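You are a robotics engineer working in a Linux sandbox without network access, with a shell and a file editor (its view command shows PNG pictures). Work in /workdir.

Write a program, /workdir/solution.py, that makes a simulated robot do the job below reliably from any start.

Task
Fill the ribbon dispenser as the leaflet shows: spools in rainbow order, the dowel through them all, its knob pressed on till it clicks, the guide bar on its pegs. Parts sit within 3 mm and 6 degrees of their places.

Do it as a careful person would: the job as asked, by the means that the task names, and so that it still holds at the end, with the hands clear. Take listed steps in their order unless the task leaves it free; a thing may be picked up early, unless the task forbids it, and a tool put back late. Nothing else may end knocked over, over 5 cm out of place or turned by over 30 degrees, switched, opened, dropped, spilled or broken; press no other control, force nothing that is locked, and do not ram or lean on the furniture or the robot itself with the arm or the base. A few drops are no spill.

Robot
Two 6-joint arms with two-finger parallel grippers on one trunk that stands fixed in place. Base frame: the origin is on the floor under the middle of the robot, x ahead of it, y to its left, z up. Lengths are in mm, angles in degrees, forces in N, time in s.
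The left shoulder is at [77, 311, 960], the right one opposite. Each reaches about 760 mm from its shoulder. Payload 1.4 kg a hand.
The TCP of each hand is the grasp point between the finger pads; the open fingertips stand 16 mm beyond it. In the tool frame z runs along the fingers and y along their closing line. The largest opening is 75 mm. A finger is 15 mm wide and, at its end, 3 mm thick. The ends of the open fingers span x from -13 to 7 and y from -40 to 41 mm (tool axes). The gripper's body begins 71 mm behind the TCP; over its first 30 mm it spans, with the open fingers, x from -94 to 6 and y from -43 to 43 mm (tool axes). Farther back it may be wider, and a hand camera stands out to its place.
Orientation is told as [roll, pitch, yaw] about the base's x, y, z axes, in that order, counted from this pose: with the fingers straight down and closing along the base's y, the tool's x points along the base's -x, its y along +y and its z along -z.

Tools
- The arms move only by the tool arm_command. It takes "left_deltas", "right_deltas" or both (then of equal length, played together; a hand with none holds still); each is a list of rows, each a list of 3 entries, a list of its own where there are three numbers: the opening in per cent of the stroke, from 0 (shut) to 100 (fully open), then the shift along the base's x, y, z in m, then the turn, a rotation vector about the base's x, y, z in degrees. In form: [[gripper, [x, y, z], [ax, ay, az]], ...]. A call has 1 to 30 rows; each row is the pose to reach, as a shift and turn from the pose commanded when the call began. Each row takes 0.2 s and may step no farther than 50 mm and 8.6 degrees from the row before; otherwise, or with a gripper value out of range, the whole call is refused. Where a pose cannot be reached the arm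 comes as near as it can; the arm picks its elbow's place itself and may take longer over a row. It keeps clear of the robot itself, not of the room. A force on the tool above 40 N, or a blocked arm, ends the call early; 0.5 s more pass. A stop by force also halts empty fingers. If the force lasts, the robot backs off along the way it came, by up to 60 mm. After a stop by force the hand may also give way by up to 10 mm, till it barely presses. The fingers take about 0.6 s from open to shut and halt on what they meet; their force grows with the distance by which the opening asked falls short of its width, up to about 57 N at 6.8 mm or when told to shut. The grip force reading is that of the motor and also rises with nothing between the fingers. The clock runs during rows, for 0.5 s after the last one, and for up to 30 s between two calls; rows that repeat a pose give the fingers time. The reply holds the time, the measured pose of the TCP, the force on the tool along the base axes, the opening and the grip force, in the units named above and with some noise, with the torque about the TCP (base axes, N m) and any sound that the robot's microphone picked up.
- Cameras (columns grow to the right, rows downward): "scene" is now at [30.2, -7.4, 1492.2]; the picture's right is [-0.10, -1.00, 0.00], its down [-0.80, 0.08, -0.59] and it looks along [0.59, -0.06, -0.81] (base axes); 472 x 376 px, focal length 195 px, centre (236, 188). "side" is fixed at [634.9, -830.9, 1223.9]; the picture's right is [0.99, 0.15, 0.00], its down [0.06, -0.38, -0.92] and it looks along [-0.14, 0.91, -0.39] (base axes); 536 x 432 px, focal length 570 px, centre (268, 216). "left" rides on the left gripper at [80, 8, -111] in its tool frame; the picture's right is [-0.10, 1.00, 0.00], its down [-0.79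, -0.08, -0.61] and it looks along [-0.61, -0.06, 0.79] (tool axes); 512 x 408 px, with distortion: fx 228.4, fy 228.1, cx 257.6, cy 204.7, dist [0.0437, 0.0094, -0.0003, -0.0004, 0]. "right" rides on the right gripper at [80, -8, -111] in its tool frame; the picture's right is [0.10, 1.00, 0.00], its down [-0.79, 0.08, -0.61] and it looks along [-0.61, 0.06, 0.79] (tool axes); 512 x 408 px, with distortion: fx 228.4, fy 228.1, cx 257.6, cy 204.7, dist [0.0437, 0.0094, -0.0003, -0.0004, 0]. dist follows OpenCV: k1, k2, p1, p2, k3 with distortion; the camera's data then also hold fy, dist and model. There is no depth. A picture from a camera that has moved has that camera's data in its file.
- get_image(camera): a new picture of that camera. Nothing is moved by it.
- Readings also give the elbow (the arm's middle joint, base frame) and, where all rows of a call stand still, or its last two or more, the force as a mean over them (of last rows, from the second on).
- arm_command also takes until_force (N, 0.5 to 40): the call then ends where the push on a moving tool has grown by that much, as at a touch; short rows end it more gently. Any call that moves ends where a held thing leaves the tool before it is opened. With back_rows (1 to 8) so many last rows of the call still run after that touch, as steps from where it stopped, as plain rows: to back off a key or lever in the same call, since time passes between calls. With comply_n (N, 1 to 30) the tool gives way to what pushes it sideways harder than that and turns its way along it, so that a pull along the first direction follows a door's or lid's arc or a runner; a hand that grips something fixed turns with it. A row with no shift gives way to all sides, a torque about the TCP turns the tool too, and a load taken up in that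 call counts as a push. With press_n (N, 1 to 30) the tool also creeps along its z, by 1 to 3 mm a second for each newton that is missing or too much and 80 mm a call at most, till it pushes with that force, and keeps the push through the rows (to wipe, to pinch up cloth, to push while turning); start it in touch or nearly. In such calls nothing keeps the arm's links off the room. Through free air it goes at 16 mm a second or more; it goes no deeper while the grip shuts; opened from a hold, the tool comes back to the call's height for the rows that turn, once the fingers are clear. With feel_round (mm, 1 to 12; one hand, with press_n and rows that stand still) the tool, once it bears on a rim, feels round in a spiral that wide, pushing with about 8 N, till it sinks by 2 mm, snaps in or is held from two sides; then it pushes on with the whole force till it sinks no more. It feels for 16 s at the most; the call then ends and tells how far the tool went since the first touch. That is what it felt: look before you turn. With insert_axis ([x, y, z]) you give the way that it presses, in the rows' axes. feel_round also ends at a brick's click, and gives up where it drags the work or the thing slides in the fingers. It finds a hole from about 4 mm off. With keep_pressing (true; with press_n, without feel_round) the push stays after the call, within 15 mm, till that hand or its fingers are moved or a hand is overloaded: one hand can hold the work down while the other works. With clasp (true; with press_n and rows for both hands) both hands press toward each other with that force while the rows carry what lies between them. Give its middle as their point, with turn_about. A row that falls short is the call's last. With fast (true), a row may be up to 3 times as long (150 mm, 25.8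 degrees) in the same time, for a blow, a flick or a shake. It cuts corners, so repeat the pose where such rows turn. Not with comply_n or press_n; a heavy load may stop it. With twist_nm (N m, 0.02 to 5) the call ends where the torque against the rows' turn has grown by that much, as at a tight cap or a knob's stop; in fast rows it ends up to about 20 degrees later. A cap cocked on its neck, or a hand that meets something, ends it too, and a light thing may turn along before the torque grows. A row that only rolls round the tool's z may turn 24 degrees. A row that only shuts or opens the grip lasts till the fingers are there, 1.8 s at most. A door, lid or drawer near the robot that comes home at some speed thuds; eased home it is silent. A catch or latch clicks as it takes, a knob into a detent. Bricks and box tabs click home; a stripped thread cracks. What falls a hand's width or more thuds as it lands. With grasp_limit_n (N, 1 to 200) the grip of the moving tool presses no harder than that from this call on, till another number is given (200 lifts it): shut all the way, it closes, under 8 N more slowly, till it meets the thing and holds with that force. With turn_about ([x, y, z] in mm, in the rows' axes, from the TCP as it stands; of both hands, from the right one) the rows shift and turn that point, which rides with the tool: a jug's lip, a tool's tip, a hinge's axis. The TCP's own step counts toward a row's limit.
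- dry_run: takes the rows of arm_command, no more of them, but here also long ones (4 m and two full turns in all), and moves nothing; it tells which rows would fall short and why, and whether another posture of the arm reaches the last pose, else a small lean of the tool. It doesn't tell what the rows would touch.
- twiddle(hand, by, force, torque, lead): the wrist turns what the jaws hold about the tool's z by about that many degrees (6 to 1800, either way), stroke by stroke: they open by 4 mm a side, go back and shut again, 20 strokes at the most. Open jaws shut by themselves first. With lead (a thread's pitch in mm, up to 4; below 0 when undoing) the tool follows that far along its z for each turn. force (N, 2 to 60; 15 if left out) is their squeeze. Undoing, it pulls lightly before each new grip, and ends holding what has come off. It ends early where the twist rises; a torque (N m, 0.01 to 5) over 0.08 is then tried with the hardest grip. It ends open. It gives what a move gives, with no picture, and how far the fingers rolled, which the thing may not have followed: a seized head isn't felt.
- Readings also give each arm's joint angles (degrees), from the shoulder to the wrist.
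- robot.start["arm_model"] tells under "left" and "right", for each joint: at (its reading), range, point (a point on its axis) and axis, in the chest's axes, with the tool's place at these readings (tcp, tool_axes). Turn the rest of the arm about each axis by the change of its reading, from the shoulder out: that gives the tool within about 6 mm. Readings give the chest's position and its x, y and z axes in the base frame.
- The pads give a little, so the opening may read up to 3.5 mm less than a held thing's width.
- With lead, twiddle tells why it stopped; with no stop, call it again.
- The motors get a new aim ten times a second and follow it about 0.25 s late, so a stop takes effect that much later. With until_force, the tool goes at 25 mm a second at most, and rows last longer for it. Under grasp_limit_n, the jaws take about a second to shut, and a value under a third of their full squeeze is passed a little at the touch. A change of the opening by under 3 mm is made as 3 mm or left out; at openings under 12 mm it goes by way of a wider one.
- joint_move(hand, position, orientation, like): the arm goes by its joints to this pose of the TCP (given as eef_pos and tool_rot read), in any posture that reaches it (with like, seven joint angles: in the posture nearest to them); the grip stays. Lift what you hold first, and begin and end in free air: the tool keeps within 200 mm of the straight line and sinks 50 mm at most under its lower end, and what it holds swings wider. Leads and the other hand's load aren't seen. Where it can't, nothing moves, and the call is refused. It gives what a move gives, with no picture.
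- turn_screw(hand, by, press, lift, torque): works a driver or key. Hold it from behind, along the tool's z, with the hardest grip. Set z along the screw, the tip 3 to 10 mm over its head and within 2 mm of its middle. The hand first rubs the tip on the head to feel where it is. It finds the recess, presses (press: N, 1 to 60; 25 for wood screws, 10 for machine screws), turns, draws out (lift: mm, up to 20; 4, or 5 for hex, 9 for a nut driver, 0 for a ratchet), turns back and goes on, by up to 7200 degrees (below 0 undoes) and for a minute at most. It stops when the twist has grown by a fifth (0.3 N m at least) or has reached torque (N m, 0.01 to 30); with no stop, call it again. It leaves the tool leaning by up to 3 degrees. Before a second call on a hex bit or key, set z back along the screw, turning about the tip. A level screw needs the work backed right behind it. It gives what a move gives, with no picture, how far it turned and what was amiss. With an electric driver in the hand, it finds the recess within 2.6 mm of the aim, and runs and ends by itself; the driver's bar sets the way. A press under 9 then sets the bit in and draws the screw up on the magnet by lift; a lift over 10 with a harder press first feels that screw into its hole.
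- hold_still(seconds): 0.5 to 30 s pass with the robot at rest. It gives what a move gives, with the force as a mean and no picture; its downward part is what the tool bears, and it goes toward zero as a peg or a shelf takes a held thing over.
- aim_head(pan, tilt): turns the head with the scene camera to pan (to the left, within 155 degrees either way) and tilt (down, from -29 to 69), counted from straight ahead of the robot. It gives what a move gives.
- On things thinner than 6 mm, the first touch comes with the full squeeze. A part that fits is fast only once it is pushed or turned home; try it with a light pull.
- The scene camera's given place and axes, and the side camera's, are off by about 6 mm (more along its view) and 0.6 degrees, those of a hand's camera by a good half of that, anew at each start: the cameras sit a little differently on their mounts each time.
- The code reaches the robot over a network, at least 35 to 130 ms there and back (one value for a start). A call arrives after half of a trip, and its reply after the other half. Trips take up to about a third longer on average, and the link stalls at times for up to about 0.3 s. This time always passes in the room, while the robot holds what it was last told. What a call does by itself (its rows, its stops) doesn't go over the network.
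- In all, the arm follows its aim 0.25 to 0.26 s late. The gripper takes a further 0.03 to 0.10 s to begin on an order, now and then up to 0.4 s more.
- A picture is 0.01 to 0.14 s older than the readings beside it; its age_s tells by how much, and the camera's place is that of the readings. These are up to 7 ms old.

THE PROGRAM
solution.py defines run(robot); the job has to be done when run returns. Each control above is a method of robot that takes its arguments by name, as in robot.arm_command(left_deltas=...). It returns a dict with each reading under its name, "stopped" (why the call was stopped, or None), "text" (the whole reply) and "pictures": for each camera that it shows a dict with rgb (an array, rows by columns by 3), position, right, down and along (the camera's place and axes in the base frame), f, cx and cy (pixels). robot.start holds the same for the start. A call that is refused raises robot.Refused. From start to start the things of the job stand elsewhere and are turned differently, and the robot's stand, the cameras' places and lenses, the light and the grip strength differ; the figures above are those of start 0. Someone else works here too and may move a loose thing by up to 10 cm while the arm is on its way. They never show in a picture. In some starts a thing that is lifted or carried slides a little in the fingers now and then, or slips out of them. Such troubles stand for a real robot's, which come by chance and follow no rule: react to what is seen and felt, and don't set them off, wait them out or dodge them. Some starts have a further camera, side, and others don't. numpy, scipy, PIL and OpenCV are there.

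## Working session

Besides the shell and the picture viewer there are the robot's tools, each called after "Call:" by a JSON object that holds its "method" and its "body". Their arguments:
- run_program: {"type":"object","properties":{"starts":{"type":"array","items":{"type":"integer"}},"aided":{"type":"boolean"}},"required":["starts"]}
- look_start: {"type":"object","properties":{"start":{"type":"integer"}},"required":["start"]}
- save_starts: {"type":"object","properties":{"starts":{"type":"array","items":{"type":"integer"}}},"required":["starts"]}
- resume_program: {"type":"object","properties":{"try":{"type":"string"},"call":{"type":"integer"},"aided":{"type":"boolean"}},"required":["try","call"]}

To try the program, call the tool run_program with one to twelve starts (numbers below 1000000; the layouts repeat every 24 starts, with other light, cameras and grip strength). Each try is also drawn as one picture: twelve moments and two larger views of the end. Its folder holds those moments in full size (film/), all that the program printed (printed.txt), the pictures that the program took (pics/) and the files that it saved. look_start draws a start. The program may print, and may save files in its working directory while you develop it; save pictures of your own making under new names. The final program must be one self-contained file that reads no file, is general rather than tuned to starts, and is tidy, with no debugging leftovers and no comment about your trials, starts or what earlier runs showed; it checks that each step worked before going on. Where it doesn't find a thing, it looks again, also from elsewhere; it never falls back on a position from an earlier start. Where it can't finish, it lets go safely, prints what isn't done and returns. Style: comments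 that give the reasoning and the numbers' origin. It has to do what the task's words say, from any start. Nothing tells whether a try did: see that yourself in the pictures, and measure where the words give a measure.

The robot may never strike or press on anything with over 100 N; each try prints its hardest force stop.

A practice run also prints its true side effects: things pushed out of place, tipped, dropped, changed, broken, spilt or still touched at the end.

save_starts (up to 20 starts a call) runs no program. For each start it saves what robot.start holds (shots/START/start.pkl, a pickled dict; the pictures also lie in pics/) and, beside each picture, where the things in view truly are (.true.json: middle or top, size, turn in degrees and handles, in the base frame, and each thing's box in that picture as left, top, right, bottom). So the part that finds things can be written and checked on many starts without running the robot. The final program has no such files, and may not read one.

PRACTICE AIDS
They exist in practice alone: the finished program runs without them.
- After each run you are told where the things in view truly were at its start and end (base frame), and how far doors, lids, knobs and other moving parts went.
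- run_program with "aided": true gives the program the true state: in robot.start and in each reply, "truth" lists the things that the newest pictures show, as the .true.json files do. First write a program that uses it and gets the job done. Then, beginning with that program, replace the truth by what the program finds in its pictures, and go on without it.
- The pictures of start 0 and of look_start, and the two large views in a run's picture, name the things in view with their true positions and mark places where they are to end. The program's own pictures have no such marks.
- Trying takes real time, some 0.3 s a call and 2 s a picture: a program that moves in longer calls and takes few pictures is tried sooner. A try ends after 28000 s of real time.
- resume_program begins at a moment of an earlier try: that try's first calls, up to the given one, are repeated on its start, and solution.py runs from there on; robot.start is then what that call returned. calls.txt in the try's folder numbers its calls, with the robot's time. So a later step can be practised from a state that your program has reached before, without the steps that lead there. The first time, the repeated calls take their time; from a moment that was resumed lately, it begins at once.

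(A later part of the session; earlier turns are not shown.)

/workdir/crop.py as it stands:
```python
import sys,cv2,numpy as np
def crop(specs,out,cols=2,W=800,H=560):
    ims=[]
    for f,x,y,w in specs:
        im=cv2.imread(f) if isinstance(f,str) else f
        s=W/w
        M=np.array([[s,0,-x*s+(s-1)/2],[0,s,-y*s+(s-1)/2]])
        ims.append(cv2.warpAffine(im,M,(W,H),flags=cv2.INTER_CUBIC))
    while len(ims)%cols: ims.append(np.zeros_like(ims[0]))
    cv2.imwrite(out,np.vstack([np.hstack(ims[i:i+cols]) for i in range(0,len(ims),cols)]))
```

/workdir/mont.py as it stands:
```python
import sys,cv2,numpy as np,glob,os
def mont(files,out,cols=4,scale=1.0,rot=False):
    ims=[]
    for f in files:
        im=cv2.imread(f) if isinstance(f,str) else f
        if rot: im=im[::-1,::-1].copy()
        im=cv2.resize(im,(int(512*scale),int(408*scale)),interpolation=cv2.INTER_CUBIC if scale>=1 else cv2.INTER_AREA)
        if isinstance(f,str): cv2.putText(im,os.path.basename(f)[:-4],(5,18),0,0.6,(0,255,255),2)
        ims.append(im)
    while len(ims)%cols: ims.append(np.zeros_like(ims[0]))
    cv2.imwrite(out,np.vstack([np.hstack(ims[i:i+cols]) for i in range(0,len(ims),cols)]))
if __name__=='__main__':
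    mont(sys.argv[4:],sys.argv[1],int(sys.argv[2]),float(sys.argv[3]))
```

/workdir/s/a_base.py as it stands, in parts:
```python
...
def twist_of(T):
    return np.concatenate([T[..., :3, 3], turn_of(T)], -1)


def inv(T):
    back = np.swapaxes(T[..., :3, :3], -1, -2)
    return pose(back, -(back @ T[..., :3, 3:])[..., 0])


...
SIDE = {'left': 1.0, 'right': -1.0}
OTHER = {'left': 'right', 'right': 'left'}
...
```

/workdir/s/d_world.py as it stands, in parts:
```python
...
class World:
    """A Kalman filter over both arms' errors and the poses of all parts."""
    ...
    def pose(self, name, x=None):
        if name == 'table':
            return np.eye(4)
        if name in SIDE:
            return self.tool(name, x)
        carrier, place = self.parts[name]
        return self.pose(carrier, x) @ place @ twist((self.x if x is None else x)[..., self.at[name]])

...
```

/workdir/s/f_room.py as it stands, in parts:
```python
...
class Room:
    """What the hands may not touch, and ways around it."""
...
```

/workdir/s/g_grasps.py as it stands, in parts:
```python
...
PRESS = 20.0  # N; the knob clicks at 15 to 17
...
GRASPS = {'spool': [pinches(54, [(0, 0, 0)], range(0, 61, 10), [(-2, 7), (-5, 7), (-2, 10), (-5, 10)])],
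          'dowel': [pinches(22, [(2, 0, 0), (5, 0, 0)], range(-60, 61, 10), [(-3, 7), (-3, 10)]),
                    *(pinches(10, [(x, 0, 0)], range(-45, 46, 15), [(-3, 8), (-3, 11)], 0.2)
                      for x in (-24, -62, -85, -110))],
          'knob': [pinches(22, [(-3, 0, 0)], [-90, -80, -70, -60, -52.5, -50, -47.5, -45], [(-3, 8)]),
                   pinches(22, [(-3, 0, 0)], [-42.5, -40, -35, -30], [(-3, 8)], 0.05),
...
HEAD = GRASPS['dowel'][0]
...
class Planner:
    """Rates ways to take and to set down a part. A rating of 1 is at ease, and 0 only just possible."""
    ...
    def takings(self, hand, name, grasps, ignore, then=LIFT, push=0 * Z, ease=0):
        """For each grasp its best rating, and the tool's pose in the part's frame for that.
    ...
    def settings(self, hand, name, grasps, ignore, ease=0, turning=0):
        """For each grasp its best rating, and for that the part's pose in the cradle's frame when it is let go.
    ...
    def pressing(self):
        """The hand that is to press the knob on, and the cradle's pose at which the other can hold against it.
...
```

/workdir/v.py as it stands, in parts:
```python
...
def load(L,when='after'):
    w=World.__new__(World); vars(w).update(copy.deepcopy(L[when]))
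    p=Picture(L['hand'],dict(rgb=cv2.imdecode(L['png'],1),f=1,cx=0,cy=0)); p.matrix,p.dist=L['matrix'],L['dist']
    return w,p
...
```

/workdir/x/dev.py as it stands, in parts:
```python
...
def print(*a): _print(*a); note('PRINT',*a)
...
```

Call:
{"method": "run_program", "body": {"starts": [100,101,102,103,104,105,106,107,108,109,110,111], "aided": true}}

```text
start 100: the program ran to its end; ended at 681 s after 266 calls; force stops 0; side effects: none; picture: runs/022_start100/film.png
truly, at the start (base frame, mm): dispenser cradle middle [431.0, 370.0, 773.0], turned -44.0 degrees; red satin spool middle [665.0, 210.0, 774.0], turned -111.0 degrees; orange satin spool middle [125.0, 501.0, 774.0], turned -98.0 degrees; yellow satin spool middle [232.0, 485.0, 774.0], turned 82.0 degrees; green satin spool middle [615.0, 229.0, 774.0], turned 69.0 degrees; blue satin spool middle [178.0, 493.0, 774.0], turned -98.0 degrees; purple satin spool middle [716.0, 191.0, 774.0], turned 69.0 degrees; spool dowel middle [686.0, 366.0, 759.0], turned 0.0 degrees; guide bar middle [389.0, 304.0, 750.0], turned -36.0 degrees; end knob middle [328.0, 601.0, 750.0], turned -140.0 degrees; spool holder middle [178.0, 493.0, 749.0], turned -8.0 degrees; ribbon dispenser leaflet middle [591.0, 636.0, 873.0], turned -20.0 degrees
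truly, at the end (base frame, mm): dispenser cradle middle [420.0, 377.0, 773.0], turned -44.0 degrees; red satin spool middle [377.0, 433.0, 777.0], turned -134.0 degrees; orange satin spool middle [396.0, 414.0, 777.0], turned -134.0 degrees; yellow satin spool middle [417.0, 395.0, 777.0], turned -134.0 degrees; green satin spool middle [437.0, 375.0, 777.0], turned -134.0 degrees; blue satin spool middle [457.0, 356.0, 777.0], turned -134.0 degrees; purple satin spool middle [478.0, 336.0, 777.0], turned -134.0 degrees; spool dowel middle [431.0, 382.0, 776.0], turned 46.0 degrees; guide bar middle [395.0, 351.0, 758.0], turned -44.0 degrees; end knob middle [354.0, 456.0, 776.0], turned -134.0 degrees; spool holder middle [178.0, 491.0, 749.0], turned -8.0 degrees
dowel [1.1 0. ] at 477s
knob [0. 0.] at 600s
bar [0.7 0.3] at 666s
The dispenser is filled.
real 1777s, 92 looks, 266 calls

start 101: the program ran to its end; ended at 578 s after 243 calls; force stops 0; side effects: none; picture: runs/022_start101/film.png
truly, at the start (base frame, mm): dispenser cradle middle [520.0, 144.0, 773.0], turned -63.0 degrees; red satin spool middle [515.0, -164.0, 774.0], turned -143.0 degrees; orange satin spool middle [425.0, 395.0, 774.0], turned -178.0 degrees; yellow satin spool middle [429.0, 287.0, 774.0], turned 2.0 degrees; green satin spool middle [483.0, -121.0, 774.0], turned 37.0 degrees; blue satin spool middle [427.0, 341.0, 774.0], turned -178.0 degrees; purple satin spool middle [548.0, -207.0, 774.0], turned 37.0 degrees; spool dowel middle [660.0, -67.0, 759.0], turned -41.0 degrees; guide bar middle [426.0, 100.0, 750.0], turned -58.0 degrees; end knob middle [542.0, 295.0, 750.0], turned -139.0 degrees; grooved post middle [542.0, -513.0,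 814.0], turned -79.0 degrees; grooved post middle [593.0, -503.0, 814.0], turned -79.0 degrees; spool holder middle [427.0, 341.0, 749.0], turned -88.0 degrees; grooved post middle [644.0, -493.0, 814.0], turned -79.0 degrees; post stand middle [619.0, -498.0, 751.0], turned 11.0 degrees; spool holder middle [515.0, -164.0, 749.0], turned -53.0 degrees
truly, at the end (base frame, mm): dispenser cradle middle [516.0, 155.0, 773.0], turned -63.0 degrees; red satin spool middle [494.0, 224.0, 777.0], turned 27.0 degrees; orange satin spool middle [506.0, 199.0, 777.0], turned 27.0 degrees; yellow satin spool middle [520.0, 173.0, 777.0], turned 27.0 degrees; green satin spool middle [532.0, 148.0, 777.0], turned -153.0 degrees; blue satin spool middle [545.0, 124.0, 777.0], turned 27.0 degrees; purple satin spool middle [558.0, 98.0, 777.0], turned 27.0 degrees; spool dowel middle [527.0, 157.0, 776.0], turned -153.0 degrees; guide bar middle [484.0, 140.0, 758.0], turned -63.0 degrees; end knob middle [479.0, 252.0, 776.0], turned 27.0 degrees; spool holder middle [424.0, 341.0, 749.0], turned -88.0 degrees; grooved post middle [542.0, -513.0, 814.0], turned -79.0 degrees; spool holder middle [516.0, -164.0, 749.0], turned -53.0 degrees
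dowel [0.7 0. ] at 415s
knob [0. 0.] at 508s
bar [1.  2.4] at 567s
The dispenser is filled.
real 1510s, 84 looks, 243 calls

start 102: the program ran to its end; ended at 853 s after 344 calls; force stops 0; side effects: none; picture: runs/022_start102/film.png
truly, at the start (base frame, mm): dispenser cradle middle [425.0, 357.0, 773.0], turned -24.0 degrees; red satin spool middle [615.0, 180.0, 774.0], turned -93.0 degrees; orange satin spool middle [214.0, 517.0, 774.0], turned -161.0 degrees; yellow satin spool middle [249.0, 415.0, 774.0], turned 19.0 degrees; green satin spool middle [561.0, 183.0, 774.0], turned 86.0 degrees; blue satin spool middle [231.0, 466.0, 774.0], turned -161.0 degrees; purple satin spool middle [669.0, 177.0, 774.0], turned 86.0 degrees; spool dowel middle [668.0, 318.0, 759.0], turned -7.0 degrees; guide bar middle [369.0, 230.0, 750.0], turned -15.0 degrees; end knob middle [290.0, 579.0, 750.0], turned 21.0 degrees; spool holder middle [231.0, 466.0, 749.0], turned -71.0 degrees; spool holder middle [615.0, 180.0, 749.0], turned -4.0 degrees
truly, at the end (base frame, mm): dispenser cradle middle [423.0, 371.0, 773.0], turned -24.0 degrees; red satin spool middle [363.0, 409.0, 777.0], turned 66.0 degrees; orange satin spool middle [389.0, 399.0, 777.0], turned 66.0 degrees; yellow satin spool middle [416.0, 387.0, 777.0], turned 66.0 degrees; green satin spool middle [440.0, 376.0, 777.0], turned 66.0 degrees; blue satin spool middle [466.0, 364.0, 777.0], turned -114.0 degrees; purple satin spool middle [492.0, 353.0, 777.0], turned 66.0 degrees; spool dowel middle [432.0, 379.0, 776.0], turned 66.0 degrees; guide bar middle [409.0, 339.0, 758.0], turned -24.0 degrees; end knob middle [334.0, 422.0, 776.0], turned -114.0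 degrees; spool holder middle [227.0, 464.0, 749.0], turned -71.0 degrees
dowel [0.8 0. ] at 457s
knob [0. 0.] at 596s
bar: the bar was not seen where it was expected
bar: no grasp for the bar
bar: not found: bar
bar [0.6 0.4] at 840s
The dispenser is filled.
real 2079s, 131 looks, 344 calls

start 103: the program ran to its end; ended at 1111 s after 404 calls; force stops 0; side effects: none; picture: runs/022_start103/film.png
truly, at the start (base frame, mm): dispenser cradle middle [438.0, 340.0, 773.0], turned -58.0 degrees; red satin spool middle [616.0, 135.0, 774.0], turned -129.0 degrees; orange satin spool middle [199.0, 496.0, 774.0], turned -137.0 degrees; yellow satin spool middle [272.0, 416.0, 774.0], turned 43.0 degrees; green satin spool middle [575.0, 169.0, 774.0], turned 51.0 degrees; blue satin spool middle [236.0, 456.0, 774.0], turned -137.0 degrees; purple satin spool middle [658.0, 101.0, 774.0], turned 51.0 degrees; spool dowel middle [697.0, 327.0, 759.0], turned 2.0 degrees; guide bar middle [351.0, 249.0, 750.0], turned -36.0 degrees; end knob middle [282.0, 570.0, 750.0], turned 147.0 degrees; spool holder middle [236.0, 456.0, 749.0], turned -47.0 degrees; ribbon dispenser leaflet middle [609.0, 607.0, 873.0], turned -34.0 degrees; dowel rest middle [700.0, 326.0, 751.0], turned -25.0 degrees; spool holder middle [616.0, 135.0, 749.0], turned -39.0 degrees
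truly, at the end (base frame, mm): dispenser cradle middle [431.0, 348.0, 773.0], turned -59.0 degrees; red satin spool middle [403.0, 415.0, 777.0], turned -149.0 degrees; orange satin spool middle [418.0, 391.0, 777.0], turned -149.0 degrees; yellow satin spool middle [433.0, 367.0, 777.0], turned 31.0 degrees; green satin spool middle [447.0, 342.0, 777.0], turned -149.0 degrees; blue satin spool middle [461.0, 319.0, 777.0], turned -149.0 degrees; purple satin spool middle [476.0, 295.0, 777.0], turned -149.0 degrees; spool dowel middle [443.0, 351.0, 776.0], turned 31.0 degrees; guide bar middle [357.0, 258.0, 748.0], turned -34.0 degrees; end knob middle [387.0, 442.0, 776.0], turned -149.0 degrees; spool holder middle [234.0, 454.0, 749.0], turned -47.0 degrees
dowel [0.9 0. ] at 490s
knob: the knob was not seen where it was expected
knob [0. 0.] at 655s
bar: the bar slipped out of the left hand
bar: not found: bar
bar: no grasp for the bar
bar: no grasp for the bar
bar: not found: bar
bar: not found: bar
bar: no grasp for the bar
bar: no grasp for the bar
bar: given up
Not done: bar
real 2449s, 155 looks, 404 calls

start 104: the program ran to its end; ended at 667 s after 267 calls; force stops 0; side effects: none; picture: runs/022_start104/film.png
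truly, at the start (base frame, mm): dispenser cradle middle [569.0, 48.0, 773.0], turned -86.0 degrees; red satin spool middle [529.0, -179.0, 774.0], turned 173.0 degrees; orange satin spool middle [431.0, 263.0, 774.0], turned -140.0 degrees; yellow satin spool middle [500.0, 180.0, 774.0], turned 40.0 degrees; green satin spool middle [536.0, -125.0, 774.0], turned -7.0 degrees; blue satin spool middle [465.0, 221.0, 774.0], turned -140.0 degrees; purple satin spool middle [522.0, -232.0, 774.0], turned -7.0 degrees; spool dowel middle [745.0, -130.0, 759.0], turned -44.0 degrees; guide bar middle [470.0, 65.0, 750.0], turned -58.0 degrees; end knob middle [374.0, 178.0, 750.0], turned -99.0 degrees; spool holder middle [529.0, -179.0, 749.0], turned -97.0 degrees; spool holder middle [465.0, 221.0, 749.0], turned -50.0 degrees
truly, at the end (base frame, mm): dispenser cradle middle [565.0, 62.0, 773.0], turned -88.0 degrees; red satin spool middle [574.0, 132.0, 777.0], turned 2.0 degrees; orange satin spool middle [575.0, 105.0, 777.0], turned 2.0 degrees; yellow satin spool middle [575.0, 77.0, 777.0], turned 2.0 degrees; green satin spool middle [576.0, 49.0, 777.0], turned 2.0 degrees; blue satin spool middle [577.0, 21.0, 777.0], turned 2.0 degrees; purple satin spool middle [579.0, -7.0, 777.0], turned 2.0 degrees; spool dowel middle [576.0, 57.0, 776.0], turned 2.0 degrees; guide bar middle [530.0, 61.0, 758.0], turned -88.0 degrees; end knob middle [573.0, 164.0, 776.0], turned -1.0 degrees; spool holder middle [464.0, 220.0, 749.0], turned -50.0 degrees; spool holder middle [529.0, -179.0, 749.0], turned -97.0 degrees
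dowel [0.7 0.1] at 475s
knob [0. 0.] at 594s
bar [0.5 1.1] at 656s
The dispenser is filled.
real 1733s, 88 looks, 267 calls

start 105: the program ran to its end; ended at 643 s after 265 calls; force stops 0; side effects: none; picture: runs/022_start105/film.png
truly, at the start (base frame, mm): dispenser cradle middle [563.0, 98.0, 773.0], turned -61.0 degrees; red satin spool middle [551.0, -198.0, 774.0], turned -162.0 degrees; orange satin spool middle [474.0, 343.0, 774.0], turned 176.0 degrees; yellow satin spool middle [466.0, 235.0, 774.0], turned -4.0 degrees; green satin spool middle [535.0, -146.0, 774.0], turned 18.0 degrees; blue satin spool middle [470.0, 289.0, 774.0], turned 176.0 degrees; purple satin spool middle [567.0, -249.0, 774.0], turned 18.0 degrees; spool dowel middle [750.0, -81.0, 759.0], turned -33.0 degrees; guide bar middle [500.0, 30.0, 750.0], turned -51.0 degrees; end knob middle [379.0, 421.0, 750.0], turned -109.0 degrees; spool holder middle [470.0, 289.0, 749.0], turned -94.0 degrees; spool holder middle [551.0, -198.0, 749.0], turned -72.0 degrees
truly, at the end (base frame, mm): dispenser cradle middle [559.0, 106.0, 773.0], turned -62.0 degrees; red satin spool middle [536.0, 172.0, 777.0], turned 28.0 degrees; orange satin spool middle [549.0, 148.0, 777.0], turned 28.0 degrees; yellow satin spool middle [563.0, 123.0, 777.0], turned 28.0 degrees; green satin spool middle [575.0, 99.0, 777.0], turned -152.0 degrees; blue satin spool middle [588.0, 75.0, 777.0], turned 28.0 degrees; purple satin spool middle [602.0, 49.0, 777.0], turned 28.0 degrees; spool dowel middle [570.0, 107.0, 776.0], turned 28.0 degrees; guide bar middle [528.0, 89.0, 758.0], turned -62.0 degrees; end knob middle [520.0, 202.0, 776.0], turned 28.0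 degrees; spool holder middle [469.0, 289.0, 749.0], turned -94.0 degrees; spool holder middle [550.0, -199.0, 749.0], turned -73.0 degrees
dowel [0.7 0. ] at 484s
knob [0. 0.] at 580s
bar [0.5 1.1] at 633s
The dispenser is filled.
real 1611s, 91 looks, 265 calls

start 106: the program ran to its end; ended at 746 s after 305 calls; force stops 0; side effects: none; picture: runs/022_start106/film.png
truly, at the start (base frame, mm): dispenser cradle middle [553.0, 22.0, 773.0], turned -63.0 degrees; red satin spool middle [526.0, -178.0, 774.0], turned 180.0 degrees; orange satin spool middle [437.0, 291.0, 774.0], turned -147.0 degrees; yellow satin spool middle [495.0, 200.0, 774.0], turned 33.0 degrees; green satin spool middle [526.0, -124.0, 774.0], turned -1.0 degrees; blue satin spool middle [466.0, 245.0, 774.0], turned -147.0 degrees; purple satin spool middle [525.0, -232.0, 774.0], turned -1.0 degrees; spool dowel middle [750.0, -133.0, 759.0], turned -44.0 degrees; guide bar middle [453.0, 49.0, 750.0], turned -80.0 degrees; end knob middle [584.0, 356.0, 750.0], turned 57.0 degrees; spool holder middle [466.0, 245.0, 749.0], turned -57.0 degrees; grooved post middle [577.0, -548.0, 814.0], turned -79.0 degrees; grooved post middle [629.0, -538.0, 814.0], turned -79.0 degrees
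truly, at the end (base frame, mm): dispenser cradle middle [548.0, 33.0, 773.0], turned -64.0 degrees; red satin spool middle [527.0, 101.0, 777.0], turned 26.0 degrees; orange satin spool middle [539.0, 77.0, 777.0], turned 26.0 degrees; yellow satin spool middle [552.0, 51.0, 777.0], turned 26.0 degrees; green satin spool middle [563.0, 26.0, 777.0], turned -154.0 degrees; blue satin spool middle [576.0, 0.0, 777.0], turned 26.0 degrees; purple satin spool middle [588.0, -25.0, 777.0], turned 26.0 degrees; spool dowel middle [560.0, 34.0, 776.0], turned 26.0 degrees; guide bar middle [516.0, 18.0, 758.0], turned -64.0 degrees; end knob middle [513.0, 131.0, 776.0], turned -154.0 degrees; spool holder middle [464.0, 244.0, 749.0], turned -56.0 degrees; spool holder middle [523.0, -178.0, 749.0], turned -91.0 degrees
dowel [0.6 0.1] at 407s
knob [0. 0.] at 499s
bar: not found: bar
bar [0.3 1.3] at 737s
The dispenser is filled.
real 1896s, 115 looks, 305 calls

start 107: the program ran to its end; ended at 714 s after 298 calls; force stops 0; side effects: none; picture: runs/022_start107/film.png
truly, at the start (base frame, mm): dispenser cradle middle [516.0, 156.0, 773.0], turned -88.0 degrees; red satin spool middle [517.0, -117.0, 774.0], turned 158.0 degrees; orange satin spool middle [391.0, 404.0, 774.0], turned -157.0 degrees; yellow satin spool middle [434.0, 305.0, 774.0], turned 23.0 degrees; green satin spool middle [538.0, -67.0, 774.0], turned -22.0 degrees; blue satin spool middle [412.0, 354.0, 774.0], turned -157.0 degrees; purple satin spool middle [497.0, -167.0, 774.0], turned -22.0 degrees; spool dowel middle [724.0, -29.0, 759.0], turned -38.0 degrees; guide bar middle [439.0, 131.0, 750.0], turned -84.0 degrees; end knob middle [525.0, 512.0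, 750.0], turned 3.0 degrees; spool holder middle [412.0, 354.0, 749.0], turned -67.0 degrees; grooved post middle [542.0, -442.0, 814.0], turned -79.0 degrees; grooved post middle [593.0, -432.0, 814.0], turned -79.0 degrees; grooved post middle [644.0, -422.0, 814.0], turned -79.0 degrees; post stand middle [619.0, -427.0, 751.0], turned 11.0 degrees; crown frame middle [603.0, -567.0, 749.0], turned -74.0 degrees
truly, at the end (base frame, mm): dispenser cradle middle [514.0, 165.0, 773.0], turned -89.0 degrees; red satin spool middle [524.0, 235.0, 777.0], turned 1.0 degrees; orange satin spool middle [524.0, 207.0, 777.0], turned 1.0 degrees; yellow satin spool middle [525.0, 180.0, 777.0], turned 1.0 degrees; green satin spool middle [526.0, 152.0, 777.0], turned 1.0 degrees; blue satin spool middle [526.0, 124.0, 777.0], turned 1.0 degrees; purple satin spool middle [527.0, 95.0, 777.0], turned 1.0 degrees; spool dowel middle [525.0, 161.0, 776.0], turned 1.0 degrees; guide bar middle [479.0, 164.0, 758.0], turned 91.0 degrees; spool holder middle [410.0, 353.0, 749.0], turned -67.0 degrees; grooved post middle [542.0, -442.0, 814.0], turned -79.0 degrees; grooved post middle [593.0, -432.0, 814.0], turned -79.0 degrees
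dowel [1. 0.] at 524s
knob [0. 0.] at 632s
bar [0.8 1.4] at 700s
The dispenser is filled.
real 1799s, 100 looks, 298 calls

start 108: the program ran to its end; ended at 741 s after 295 calls; force stops 0; side effects: none; picture: runs/022_start108/film.png
truly, at the start (base frame, mm): dispenser cradle middle [479.0, 101.0, 773.0], turned -73.0 degrees; red satin spool middle [523.0, -226.0, 774.0], turned -149.0 degrees; orange satin spool middle [371.0, 355.0, 774.0], turned -147.0 degrees; yellow satin spool middle [430.0, 264.0, 774.0], turned 33.0 degrees; green satin spool middle [495.0, -180.0, 774.0], turned 31.0 degrees; blue satin spool middle [400.0, 310.0, 774.0], turned -147.0 degrees; purple satin spool middle [550.0, -273.0, 774.0], turned 30.0 degrees; spool dowel middle [603.0, -112.0, 759.0], turned -48.0 degrees; guide bar middle [412.0, -69.0, 750.0], turned 124.0 degrees; end knob middle [303.0, 424.0, 750.0], turned 32.0 degrees; grooved post middle [507.0, -548.0, 814.0], turned -79.0 degrees; grooved post middle [558.0, -538.0, 814.0], turned -79.0 degrees; spool holder middle [400.0, 310.0, 749.0], turned -57.0 degrees; grooved post middle [609.0, -528.0, 814.0], turned -79.0 degrees; post stand middle [583.0, -533.0, 751.0], turned 11.0 degrees; spool holder middle [523.0, -226.0, 749.0], turned -60.0 degrees
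truly, at the end (base frame, mm): dispenser cradle middle [494.0, 111.0, 773.0], turned -74.0 degrees; red satin spool middle [485.0, 182.0, 777.0], turned 16.0 degrees; orange satin spool middle [493.0, 156.0, 777.0], turned 16.0 degrees; yellow satin spool middle [501.0, 128.0, 777.0], turned -99.0 degrees; green satin spool middle [509.0, 101.0, 777.0], turned 16.0 degrees; blue satin spool middle [516.0, 74.0, 777.0], turned 16.0 degrees; purple satin spool middle [523.0, 47.0, 777.0], turned 16.0 degrees; spool dowel middle [506.0, 110.0, 776.0], turned -164.0 degrees; guide bar middle [460.0, 102.0, 758.0], turned 106.0 degrees; end knob middle [477.0, 213.0, 776.0], turned 16.0 degrees; spool holder middle [399.0, 309.0, 749.0], turned -57.0 degrees; grooved post middle [507.0, -548.0, 814.0], turned -79.0 degrees; spool holder middle [522.0, -226.0, 749.0], turned -60.0 degrees; grooved post middle [558.0, -538.0, 814.0], turned -79.0 degrees
dowel [0.9 0. ] at 409s
knob: the left hand was stopped (row 6 (row 6: the arm would meet the other arm; short by 8.0 mm and 4.0 degrees))
knob [0. 0.] at 531s
bar: the bar did not find its pegs
bar [0.4 1. ] at 732s
The dispenser is filled.
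real 1887s, 106 looks, 295 calls

start 109: the program ran to its end; ended at 657 s after 270 calls; force stops 0; side effects: none; picture: runs/022_start109/film.png
truly, at the start (base frame, mm): dispenser cradle middle [540.0, 52.0, 773.0], turned -82.0 degrees; red satin spool middle [537.0, -201.0, 774.0], turned -152.0 degrees; orange satin spool middle [443.0, 295.0, 774.0], turned -172.0 degrees; yellow satin spool middle [458.0, 188.0, 774.0], turned 8.0 degrees; green satin spool middle [512.0, -154.0, 774.0], turned 27.0 degrees; blue satin spool middle [451.0, 242.0, 774.0], turned -172.0 degrees; purple satin spool middle [562.0, -249.0, 774.0], turned 27.0 degrees; spool dowel middle [695.0, -136.0, 759.0], turned -26.0 degrees; guide bar middle [477.0, -27.0, 750.0], turned -93.0 degrees; end knob middle [506.0, 415.0, 750.0], turned 4.0 degrees; spool holder middle [451.0, 242.0, 749.0], turned -82.0 degrees; grooved post middle [577.0, -548.0, 814.0], turned -79.0 degrees; grooved post middle [629.0, -538.0, 814.0], turned -79.0 degrees
truly, at the end (base frame, mm): dispenser cradle middle [532.0, 69.0, 773.0], turned -85.0 degrees; red satin spool middle [537.0, 141.0, 777.0], turned 5.0 degrees; orange satin spool middle [539.0, 113.0, 777.0], turned 5.0 degrees; yellow satin spool middle [542.0, 85.0, 777.0], turned 5.0 degrees; green satin spool middle [544.0, 57.0, 777.0], turned 5.0 degrees; blue satin spool middle [548.0, 29.0, 777.0], turned 5.0 degrees; purple satin spool middle [549.0, 1.0, 777.0], turned 5.0 degrees; spool dowel middle [544.0, 66.0, 776.0], turned 5.0 degrees; guide bar middle [497.0, 66.0, 758.0], turned -84.0 degrees; end knob middle [534.0, 173.0, 776.0], turned 5.0 degrees; spool holder middle [449.0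, 241.0, 749.0], turned -82.0 degrees; spool holder middle [533.0, -204.0, 749.0], turned -62.0 degrees
dowel [0.6 0.1] at 493s
knob [0. 0.] at 585s
bar [0.2 0.2] at 644s
The dispenser is filled.
real 1636s, 90 looks, 270 calls

start 110: the program ran to its end; ended at 1767 s after 636 calls; force stops 0; side effects: none; picture: runs/022_start110/film.png
truly, at the start (base frame, mm): dispenser cradle middle [511.0, 68.0, 773.0], turned -57.0 degrees; red satin spool middle [469.0, -195.0, 774.0], turned -160.0 degrees; orange satin spool middle [388.0, 360.0, 774.0], turned -166.0 degrees; yellow satin spool middle [414.0, 255.0, 774.0], turned 14.0 degrees; green satin spool middle [450.0, -144.0, 774.0], turned 20.0 degrees; blue satin spool middle [401.0, 308.0, 774.0], turned -166.0 degrees; purple satin spool middle [487.0, -246.0, 774.0], turned 20.0 degrees; spool dowel middle [681.0, -161.0, 759.0], turned -57.0 degrees; guide bar middle [403.0, 31.0, 750.0], turned -50.0 degrees; end knob middle [522.0, 329.0, 750.0], turned 89.0 degrees; spool holder middle [401.0, 308.0, 749.0], turned -76.0 degrees; grooved post middle [507.0, -548.0, 814.0], turned -79.0 degrees; grooved post middle [558.0, -538.0, 814.0], turned -79.0 degrees; grooved post middle [609.0, -528.0, 814.0], turned -79.0 degrees; post stand middle [583.0, -533.0, 751.0], turned 11.0 degrees; spool holder middle [469.0, -195.0, 749.0], turned -70.0 degrees
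truly, at the end (base frame, mm): dispenser cradle middle [510.0, 69.0, 773.0], turned -57.0 degrees; red satin spool middle [481.0, 133.0, 777.0], turned 33.0 degrees; orange satin spool middle [496.0, 110.0, 777.0], turned -147.0 degrees; yellow satin spool middle [512.0, 86.0, 777.0], turned -147.0 degrees; green satin spool middle [527.0, 63.0, 777.0], turned 33.0 degrees; blue satin spool middle [542.0, 40.0, 777.0], turned 33.0 degrees; purple satin spool middle [558.0, 15.0, 777.0], turned 33.0 degrees; spool dowel middle [522.0, 72.0, 776.0], turned -147.0 degrees; guide bar middle [403.0, 31.0, 750.0], turned -50.0 degrees; end knob middle [537.0, 233.0, 750.0], turned -39.0 degrees; spool holder middle [398.0, 307.0, 749.0], turned -76.0 degrees; spool holder middle [469.0, -195.0, 749.0], turned -70.0 degrees; grooved post middle [507.0, -548.0, 814.0], turned -79.0 degrees; grooved post middle [558.0, -538.0, 814.0], turned -79.0 degrees
dowel [0.5 0. ] at 409s
knob: no grasp serves to put the knob in
knob: no grasp serves to put the knob in
knob: no grasp serves to put the knob in
knob: no grasp serves to put the knob in
knob: no grasp serves to put the knob in
knob: no grasp serves to put the knob in
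knob: no grasp serves to put the knob in
knob: no grasp serves to put the knob in
knob: given up
Not done: knob, bar
real 3959s, 202 looks, 636 calls

start 111: the program ran to its end; ended at 628 s after 269 calls; force stops 0; side effects: none; picture: runs/022_start111/film.png
truly, at the start (base frame, mm): dispenser cradle middle [526.0, 137.0, 773.0], turned -53.0 degrees; red satin spool middle [531.0, -162.0, 774.0], turned -177.0 degrees; orange satin spool middle [393.0, 372.0, 774.0], turned -133.0 degrees; yellow satin spool middle [472.0, 298.0, 774.0], turned 47.0 degrees; green satin spool middle [528.0, -108.0, 774.0], turned 3.0 degrees; blue satin spool middle [432.0, 335.0, 774.0], turned -133.0 degrees; purple satin spool middle [534.0, -216.0, 774.0], turned 3.0 degrees; spool dowel middle [732.0, -115.0, 759.0], turned -34.0 degrees; guide bar middle [496.0, 53.0, 750.0], turned -43.0 degrees; end knob middle [495.0, 412.0, 750.0], turned 65.0 degrees; spool holder middle [432.0, 335.0, 749.0], turned -43.0 degrees; grooved post middle [542.0, -513.0, 814.0], turned -79.0 degrees; grooved post middle [593.0, -503.0, 814.0], turned -79.0 degrees; grooved post middle [644.0, -493.0, 814.0], turned -79.0 degrees; post stand middle [619.0, -498.0, 751.0], turned 11.0 degrees; crown frame middle [603.0, -638.0, 749.0], turned -74.0 degrees
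truly, at the end (base frame, mm): dispenser cradle middle [525.0, 145.0, 773.0], turned -53.0 degrees; red satin spool middle [492.0, 207.0, 777.0], turned 37.0 degrees; orange satin spool middle [508.0, 186.0, 777.0], turned 37.0 degrees; yellow satin spool middle [525.0, 164.0, 777.0], turned 37.0 degrees; green satin spool middle [542.0, 140.0, 777.0], turned -143.0 degrees; blue satin spool middle [559.0, 119.0, 777.0], turned 37.0 degrees; purple satin spool middle [576.0, 96.0, 777.0], turned 37.0 degrees; spool dowel middle [536.0, 148.0, 776.0], turned 37.0 degrees; guide bar middle [496.0, 124.0, 758.0], turned -53.0 degrees; end knob middle [472.0, 234.0, 776.0], turned 37.0 degrees; spool holder middle [431.0, 334.0, 749.0], turned -43.0 degrees; grooved post middle [542.0, -513.0, 814.0], turned -79.0 degrees; spool holder middle [531.0, -162.0, 749.0], turned -88.0 degrees; grooved post middle [593.0, -503.0, 814.0], turned -79.0 degrees
dowel [0.8 0. ] at 419s
knob [0. 0.] at 563s
bar [0.9 1.6] at 618s
The dispenser is filled.
real 1648s, 93 looks, 269 calls
```

```bash
cd /workdir && cat /tmp/fA.log /tmp/fB.log | grep -v "^dowel \[\|^knob \[\|^bar \[" | tr '\n' ' ' | sed 's/--- /\n/g' | cut -c1-350 | grep -v "^layout [0-9]* The dispenser is filled. sim [0-9]*s real [0-9]*s calls [0-9]* wall [0-9]* $"; grep -c filled /tmp/fA.log /tmp/fB.log; grep wall /tmp/f[AB].log | awk '{print $NF}' | sort -n | head -5; cat lg.sh; grep -n "CHECKPOINT" runs/022_start110/log.txt; ./lg.sh 022_start110 185 260 200
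```

```text
layout 2401 ^^^^^^^^^^^^^   File "/workdir/fake.py", line 38, in fstudy     own=cast(cam[:3,3],unit(pts[ok]-cam[:3,3]),sc)[2]         ~~~~^^^^^^^^^^^^^^^^^^^^^^^^^^^^^^^^^^^^^^   File "/workdir/s/b_shapes.py", line 139, in cast     far = norm(sight)   File "/workdir/s/a_base.py", line 32, in norm     return np.linalg.norm(v, axis=-1)            ~~~
layout 407 orange: no grasp for the orange orange: no grasp for the orange orange: no grasp for the orange orange: no grasp for the orange orange: no grasp for the orange orange: no grasp for the orange orange: no grasp for the orange orange: no grasp for the orange orange: given up Not done: orange, yellow, green, blue, purple, dowel, knob, bar si
layout 1607 orange: the orange was not seen where it was expected orange: the orange was not seen where it was expected orange: the orange was not seen where it was expected orange: the orange was not seen where it was expected orange: the orange was not seen where it was expected orange: the orange was not seen where it was expected orange: the or
layout 2302 yellow: no grasp for the yellow yellow: no grasp for the yellow yellow: no grasp for the yellow yellow: no grasp for the yellow yellow: no grasp for the yellow yellow: no grasp for the yellow yellow: no grasp for the yellow yellow: no grasp for the yellow yellow: given up Not done: yellow, green, blue, purple, dowel, knob, bar sim 124s 
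/tmp/fA.log:17
/tmp/fB.log:18
22
30
33
34
35
#!/bin/bash
# lg.sh RUN from to [width] : the log's lines of those calls
awk -v a=$2 -v b=$3 '$1+0>=a && $1+0<=b && $2 ~ /s$/' runs/$1/log.txt | grep -av "hardest press of base, trunk or arm so far: [0-9]* N'\]$" | grep -av "search \|viewpoint" | sed -E 's/ +/ /g; s/ \([0-9.]+s\)//; s/\[ /[/g; s/(red|ora|yel|gre|blu|pur) [0-9.]+\/[0-9]+( ![0-9]+)?,? ?//g' | cut -c1-${4:-170}
161:127   290s CHECKPOINT spools
223:175   409s CHECKPOINT dowel
833:636  1767s CHECKPOINT end
185 441s slide l err [-1.2 -0.7 -1.1] 0.3° F [1.3 0.4 -0.3]
186 443s set_grip l 0 -> 21.0
187 445s set_down left ['left']
188 445s look#61 l ('knob',) kno 1.00/15
188 445s park right
190 467s look#62 l ('knob',) kno 1.00/15
191 470s slide l err [-0.3 -1.3 0.4] 0.1° F [0.2 -0.4 1.3]
192 472s slide l err [-0.8 -1. 0.1] 0.4° F [0.4 0.1 1.9]
192 472s let_go left 29.0
193 472s set_grip l 29.0 -> 29.0
195 475s look#63 l ('knob',) cra 1.00/19, kno 1.00/14
195 475s fetch knob ['left']
195 475s inspect knob
197 478s look#64 l ('knob',) kno 1.00/15
197 478s park right
197 478s close_on left knob 22 0
197 478s approach left knob
200 489s look#65 l ('knob',) cra 1.00/30, kno 1.00/15
201 492s slide l err [-0.4 1.3 -0.9] 0.2° F [0.1 -0.2 0. ]
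202 492s look#66 l ('knob',) kno 1.00/15
203 494s slide l err [-1.1 0.1 -0.9] 0.2° F [-1. 0.7 -0.5]
204 495s set_grip l 0 -> 20.6
205 497s set_down left ['left']
206 497s look#67 l ('knob',) cra 0.94/18, kno 0.88/16
206 497s park right
210 529s look#68 l ('knob',) kno 1.00/15
211 532s slide l err [-2.3 0. -3.1] 0.5° F [0.3 0.7 -1.2]
212 533s slide l err [-2.5 0.9 -0.2] 0.5° F [-0.7 0.4 1.1]
212 533s let_go left 28.6
213 534s set_grip l 28.6 -> 28.7
215 537s look#69 l ('knob',) kno 1.00/15
215 537s fetch knob ['left']
215 537s inspect knob
217 539s look#70 l ('knob',) kno 1.00/15
217 539s park right
217 539s close_on left knob 22 0
217 539s approach left knob
219 546s look#71 l ('knob',) kno 1.00/16
220 548s slide l err [-0.7 -0.9 0.2] 0.2° F [-0.4 0.3 -0.1]
221 548s look#72 l ('knob',) kno 1.00/16
222 550s slide l err [0.1 -1.4 0.5] 0.4° F [0. 0. 0.4]
223 551s set_grip l 0 -> 20.6
224 553s set_down left ['left']
225 553s look#73 l ('knob',) kno 1.00/17
225 553s park right
228 581s look#74 l ('knob',) cra 0.91/129, dow 0.65/20, kno 1.00/18
229 585s slide l err [-0.7 -1.5 -1.6] 0.2° F [2. 0.1 0.1]
230 586s slide l err [-2.5 -0.1 -1. ] 0.4° F [-0.9 -0.2 0.4]
230 586s let_go left 28.6
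231 587s set_grip l 28.6 -> 28.7
233 590s look#75 l ('knob',) cra 0.85/141, kno 1.00/15
233 590s PRINT knob: no grasp serves to put the knob in
233 590s fetch knob ['left']
233 590s inspect knob
235 596s look#76 l ('knob',) cra 0.92/63, bar 0.93/128, dow 0.62/16, kno 1.00/16
235 596s park right
235 596s close_on left knob 22 0
235 596s approach left knob
237 602s look#77 l ('knob',) cra 0.81/78, bar 0.65/92, kno 1.00/15
238 605s slide l err [-0.9 0.9 -1.3] 0.4° F [-0.5 0.1 0.4]
239 605s look#78 l ('knob',) cra 0.73/64, kno 0.93/14
240 608s slide l err [-1.2 0.9 -0.8] 0.2° F [-1.2 -0.1 -0.7]
241 609s set_grip l 0 -> 20.6
242 611s set_down left ['left']
243 611s look#79 l ('knob',) cra 0.79/71, bar 0.69/71, dow 0.71/14, kno 0.81/16
243 611s park right
246 640s look#80 l ('knob',) cra 0.89/37, kno 1.00/16
247 643s slide l err [-2.1 -1.1 -2.1] 0.3° F [-1.1 0. -0.7]
248 644s slide l err [-0.9 0.4 -0.1] 0.3° F [-0.1 -0.3 0.7]
248 644s let_go left 28.6
249 645s set_grip l 28.6 -> 28.3
251 648s look#81 l ('knob',) cra 0.85/34, kno 1.00/14
251 648s fetch knob ['left']
251 648s inspect knob
253 651s look#82 l ('knob',) cra 1.00/41, kno 1.00/16
253 651s park right
253 651s close_on left knob 22 0
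253 651s approach left knob
255 658s look#83 l ('knob',) cra 0.89/28, kno 1.00/15
256 660s slide l err [-1.8 0.3 -3. ] 0.5° F [-0.7 -0.4 -0.4]
257 660s look#84 l ('knob',) cra 0.80/20, kno 1.00/15
258 662s slide l err [-0.2 0.8 0.7] 0.3° F [-0.6 0. 0.1]
259 663s set_grip l 0 -> 20.3
260 666s set_down left ['left']
```

```bash
cd /workdir && ./lg.sh 022_start110 175 186 200; cat v.py; cat > /tmp/q.py <<'E'
from core import *
import pickle
class R: pass
def jobfrom(run,tag='end'):
    st=pickle.load(open(f'runs/{run}/cp_{tag}.pkl','rb')); w=World.__new__(World); vars(w).update(st['world'])
    room=Room.__new__(Room); vars(room).update(st['room'],world=w); return w,room,Planner(room)
w,room,pl=jobfrom('022_start110','dowel')
t=time.time(); hand,T=pl.pressing(); print(hand,twist_of(inv(w.pose('cradle'))@T),time.time()-t)
for g in GRASPS['knob']:
    print('take',pl.takings(hand,'knob',g,[OTHER[hand]])[0]); print('set',pl.settings(hand,'knob',g,[OTHER[hand]])[0],pl.settings(hand,'knob',g,[OTHER[hand]],2)[0])
for h in SIDE:
    print(h,'hold',pl.takings(OTHER[h],'dowel',HEAD,[h],[],-PRESS*w.pose('cradle')[:3,0])[0].max(),pl.settings(h,'knob',GRASPS['knob'][0],[OTHER[h]])[0])
print(w.pose('knob'),w.pose('cradle'))
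E
python3 - < /tmp/q.py
```

```text
175 409s look#57 r ('dowel',) cra 0.84/108 !23, bar 0.74/35, dow 0.74/19
175 409s CHECKPOINT dowel
175 409s PRINT dowel [0.5 0. ] at 409s
175 409s fetch knob ['left']
175 409s inspect knob
177 416s look#58 l ('knob',) kno 1.00/14
177 416s park right
178 424s close_on left knob 22 0
178 424s approach left knob
182 437s look#59 l ('knob',) kno 1.00/16
183 439s slide l err [-0.2 -0.5 0.4] 0.2° F [0. 0.7 0.2]
184 439s look#60 l ('knob',) kno 1.00/15
185 441s slide l err [-1.2 -0.7 -1.1] 0.3° F [1.3 0.4 -0.3]
186 443s set_grip l 0 -> 21.0
"""v.py run look,look,... [cols] [scale] : overlays of the logged looks"""
from core import *
def looks(run): return pickle.load(open(sorted(glob.glob(f'runs/{run}*/looks.pkl'),key=len)[0],'rb'))
def load(L,when='after'):
    w=World.__new__(World); vars(w).update(copy.deepcopy(L[when]))
    p=Picture(L['hand'],dict(rgb=cv2.imdecode(L['png'],1),f=1,cx=0,cy=0)); p.matrix,p.dist=L['matrix'],L['dist']
    return w,p
def overlay(L,S=2,when='after'):
    w,p=load(L,when); w.develop(p); return draw(w,p,S,False)
if __name__=='__main__':
    LL=looks(sys.argv[1]); ims=[]
    for k in sys.argv[2].split(','):
        raw=k.endswith('r'); k=int(k.rstrip('r'))
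        im=cv2.resize(cv2.imdecode(LL[k]['png'],1)[...,::-1],None,fx=2,fy=2,interpolation=cv2.INTER_CUBIC) if raw else overlay(LL[k])
        if len(sys.argv)>5:
            x,y,s=map(int,sys.argv[5].split(',')); im=cv2.resize(im[2*y:2*y+int(1.6*s),2*x:2*x+2*s],(1024,816),interpolation=cv2.INTER_CUBIC)
        im=np.ascontiguousarray(im); cv2.putText(im,str(k),(8,36),0,1.2,(0,255,255),2); ims.append(im)
    mont(ims,'pics/g.png',int(sys.argv[3]) if len(sys.argv)>3 else 2,float(sys.argv[4]) if len(sys.argv)>4 else 1.5)
left [0. 0. 0. 0. 0. 0.] 7.0399205684661865
take [0.66 0.66 0.66 0.66 0.65 0.65 0.62 0.62 0.6  0.6  0.11 0.59 -inf 0.59 -inf 0.58]
set [-inf -inf -inf -inf -inf -inf -inf -inf -inf -inf -inf -inf 0.37 -inf 0.36 -inf] [-inf -inf -inf -inf -inf -inf -inf -inf -inf -inf -inf -inf 0.5  -inf 0.49 -inf]
take [-inf 0.57 -inf -inf -inf -inf -inf -inf]
set [ 0.35  -inf  0.34  -inf  0.25  -inf -0.05  -inf] [0.47 -inf 0.45 -inf 0.42 -inf 0.24 -inf]
take [-inf -inf -inf -inf -inf -inf -inf -inf -inf -inf -inf -inf -inf -inf]
set [-inf -inf -inf -inf -inf -inf -inf -inf -inf -inf -inf -inf -inf -inf] [-inf -inf -inf -inf -inf -inf -inf -inf -inf -inf -inf -inf -inf -inf]
left hold 0.17695602391766274 [-inf -inf -inf -inf -inf -inf -inf -inf -inf -inf -inf -inf 0.37 -inf 0.36 -inf]
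right hold -inf [-inf -inf -inf -inf -inf -inf -inf -inf -inf -inf -inf -inf -inf -inf -inf -inf]
[[  0.    -0.     1.   506.31]
 [  0.     1.    -0.   338.84]
 [ -1.     0.     0.   749.86]
 [  0.     0.     0.     1.  ]] [[  0.56   0.83   0.   500.08]
 [ -0.83   0.56   0.    79.2 ]
 [  0.    -0.     1.   740.  ]
 [  0.     0.     0.     1.  ]]
```

```bash
cd /workdir && for r in 102 103 106; do echo == $r; grep -a "CHECKPOINT knob\|PRINT" runs/022_start$r/log.txt | cut -c1-100; done; ./lg.sh 022_start102 243 320 150 | grep -v "park\|slide"
```

```text
== 102
198   457s PRINT dowel [0.8 0. ] at 457s
251   596s CHECKPOINT knob
251   596s PRINT knob [0. 0.] at 596s
272   643s PRINT bar: the bar was not seen where it was expected
274   651s PRINT bar: no grasp for the bar
309   759s PRINT bar: not found: bar
342   840s PRINT bar [0.6 0.4] at 840s
344   853s PRINT The dispenser is filled.
== 103
195   490s PRINT dowel [0.9 0. ] at 490s
200   535s PRINT knob: the knob was not seen where it was expected
242   655s CHECKPOINT knob
242   655s PRINT knob [0. 0.] at 655s
252   681s PRINT bar: the bar slipped out of the left hand
284   767s PRINT bar: not found: bar
293   792s PRINT bar: no grasp for the bar
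317   869s PRINT bar: no grasp for the bar
354   970s PRINT bar: not found: bar
390  1065s PRINT bar: not found: bar
399  1094s PRINT bar: no grasp for the bar
403  1107s PRINT bar: no grasp for the bar
403  1107s PRINT bar: given up
404  1111s PRINT Not done: bar
== 106
179   407s PRINT dowel [0.6 0.1] at 407s
219   499s CHECKPOINT knob
219   499s PRINT knob [0. 0.] at 499s
252   596s PRINT bar: not found: bar
303   737s PRINT bar [0.3 1.3] at 737s
305   746s PRINT The dispenser is filled.
243 578s look#90 l ('knob', 'cradle') cra 0.86/105 !22, kno 0.75/16 !25
244 578s look#91 r ('cradle',) cra 0.95/87, bar 0.81/70
244 578s knob_out 1.0 knob at [0.5 0.6 -3.4] TRUE [-1.6 0.2 -0.2]
244 578s squeeze left 20.0
245 587s REPLY ['heard: snap']
245 587s let_go left 32
246 588s set_grip l 32 -> 31.8
248 590s look#92 r ('cradle',) cra 0.97/76, bar 0.85/66, dow 0.64/14
248 590s let_go right 30.6
249 593s set_grip r 30.6 -> 30.7
251 596s look#93 r ('dowel',) cra 0.97/69, bar 1.00/104, dow 0.75/24
251 596s CHECKPOINT knob
251 596s PRINT knob [0. 0.] at 596s
251 596s swing
251 596s grip_dowel [(<<run_path>.Grasps object at 0x7f540c7a47d0>, [(array([[0.97, -0.25, -0. , 108.42],
252 604s close_on left dowel 22 0
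252 604s approach left dowel
256 613s look#94 l ('dowel',) cra 0.90/112, bar 0.94/160, dow 0.96/23
258 616s look#95 l ('dowel',) cra 0.91/112, bar 0.93/134, dow 1.00/25
260 622s shake l dq [-0.04 -0.06 -0.47 0.39 0.02 0.31] [1.2 0.1 2.2]
261 623s set_grip l 0 -> 20.6
262 623s look#96 l ('cradle',) cra 0.92/114, bar 0.95/132, dow 0.63/19
265 629s look#97 l ('cradle',) cra 0.96/113, bar 1.00/23, dow 0.59/17
265 629s let_go left 30.6
266 631s set_grip l 30.6 -> 30.7
268 634s look#98 l ('dowel',) cra 0.98/102, bar 0.95/66, dow 0.82/22
268 634s inspect cradle
270 638s look#99 l ('cradle',) cra 0.97/195, bar 0.93/152
270 638s fetch bar
270 638s close_on left bar 16 0
270 638s approach left bar
272 643s look#100 l ('bar',) cra 0.80/104, MISS bar m:bar1
272 643s PRINT bar: the bar was not seen where it was expected
274 651s look#101 l ('bar',) cra 0.85/104 !17, kno 0.89/19, bar 0.70/50
274 651s fetch bar
274 651s PRINT bar: no grasp for the bar
275 656s inspect bar
277 660s look#102 l ('bar',) cra 0.86/92, MISS bar m:bar2
279 667s look#103 l ('bar',) cra 0.91/134, kno 1.00/19 MISS bar m:bar2
281 675s look#104 l ('bar',) cra 0.89/104, MISS bar m:bar2
283 682s look#105 l ('bar',) cra 0.87/120, kno 1.00/27 MISS bar m:bar2
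285 690s look#106 l ('bar',) cra 0.89/111, dow 0.67/15 MISS bar m:bar2
287 697s look#107 l ('bar',) cra 0.89/110, kno 1.00/24 MISS bar m:bar2
289 704s look#108 l ('bar',) cra 0.93/140, kno 0.89/37 MISS bar m:bar2
291 713s look#109 r ('bar',) MISS bar m:bar2
293 718s look#110 l ('bar',) MISS bar m:bar2
295 724s look#111 l ('bar',) MISS bar m:bar2
297 728s look#112 l ('bar',) MISS bar m:bar2
299 735s look#113 r ('bar',) MISS bar m:bar2
301 738s look#114 l ('bar',) MISS bar m:bar2
303 745s look#115 r ('bar',) MISS bar m:bar2
305 748s look#116 l ('bar',) MISS bar m:bar2
307 754s look#117 l ('bar',) MISS bar m:bar2
309 759s look#118 l ('bar',) MISS bar m:bar2
309 759s PRINT bar: not found: bar
315 774s look#119 l ('bar',) cra 0.91/107, MISS bar m:bar2
317 782s look#120 l ('bar',) MISS bar m:bar2
319 788s look#121 l ('bar',) cra 0.86/140 !16, dow 0.79/14, kno 1.00/15, bar 0.98/112
319 788s fetch bar
319 788s close_on left bar 16 0
319 788s approach left bar
```

```bash
cd /workdir && python3 v.py 022_start102 99,100r,101,102r,103r,104r,105r,106r,121 3 1.0
```

```text
(no output)
```

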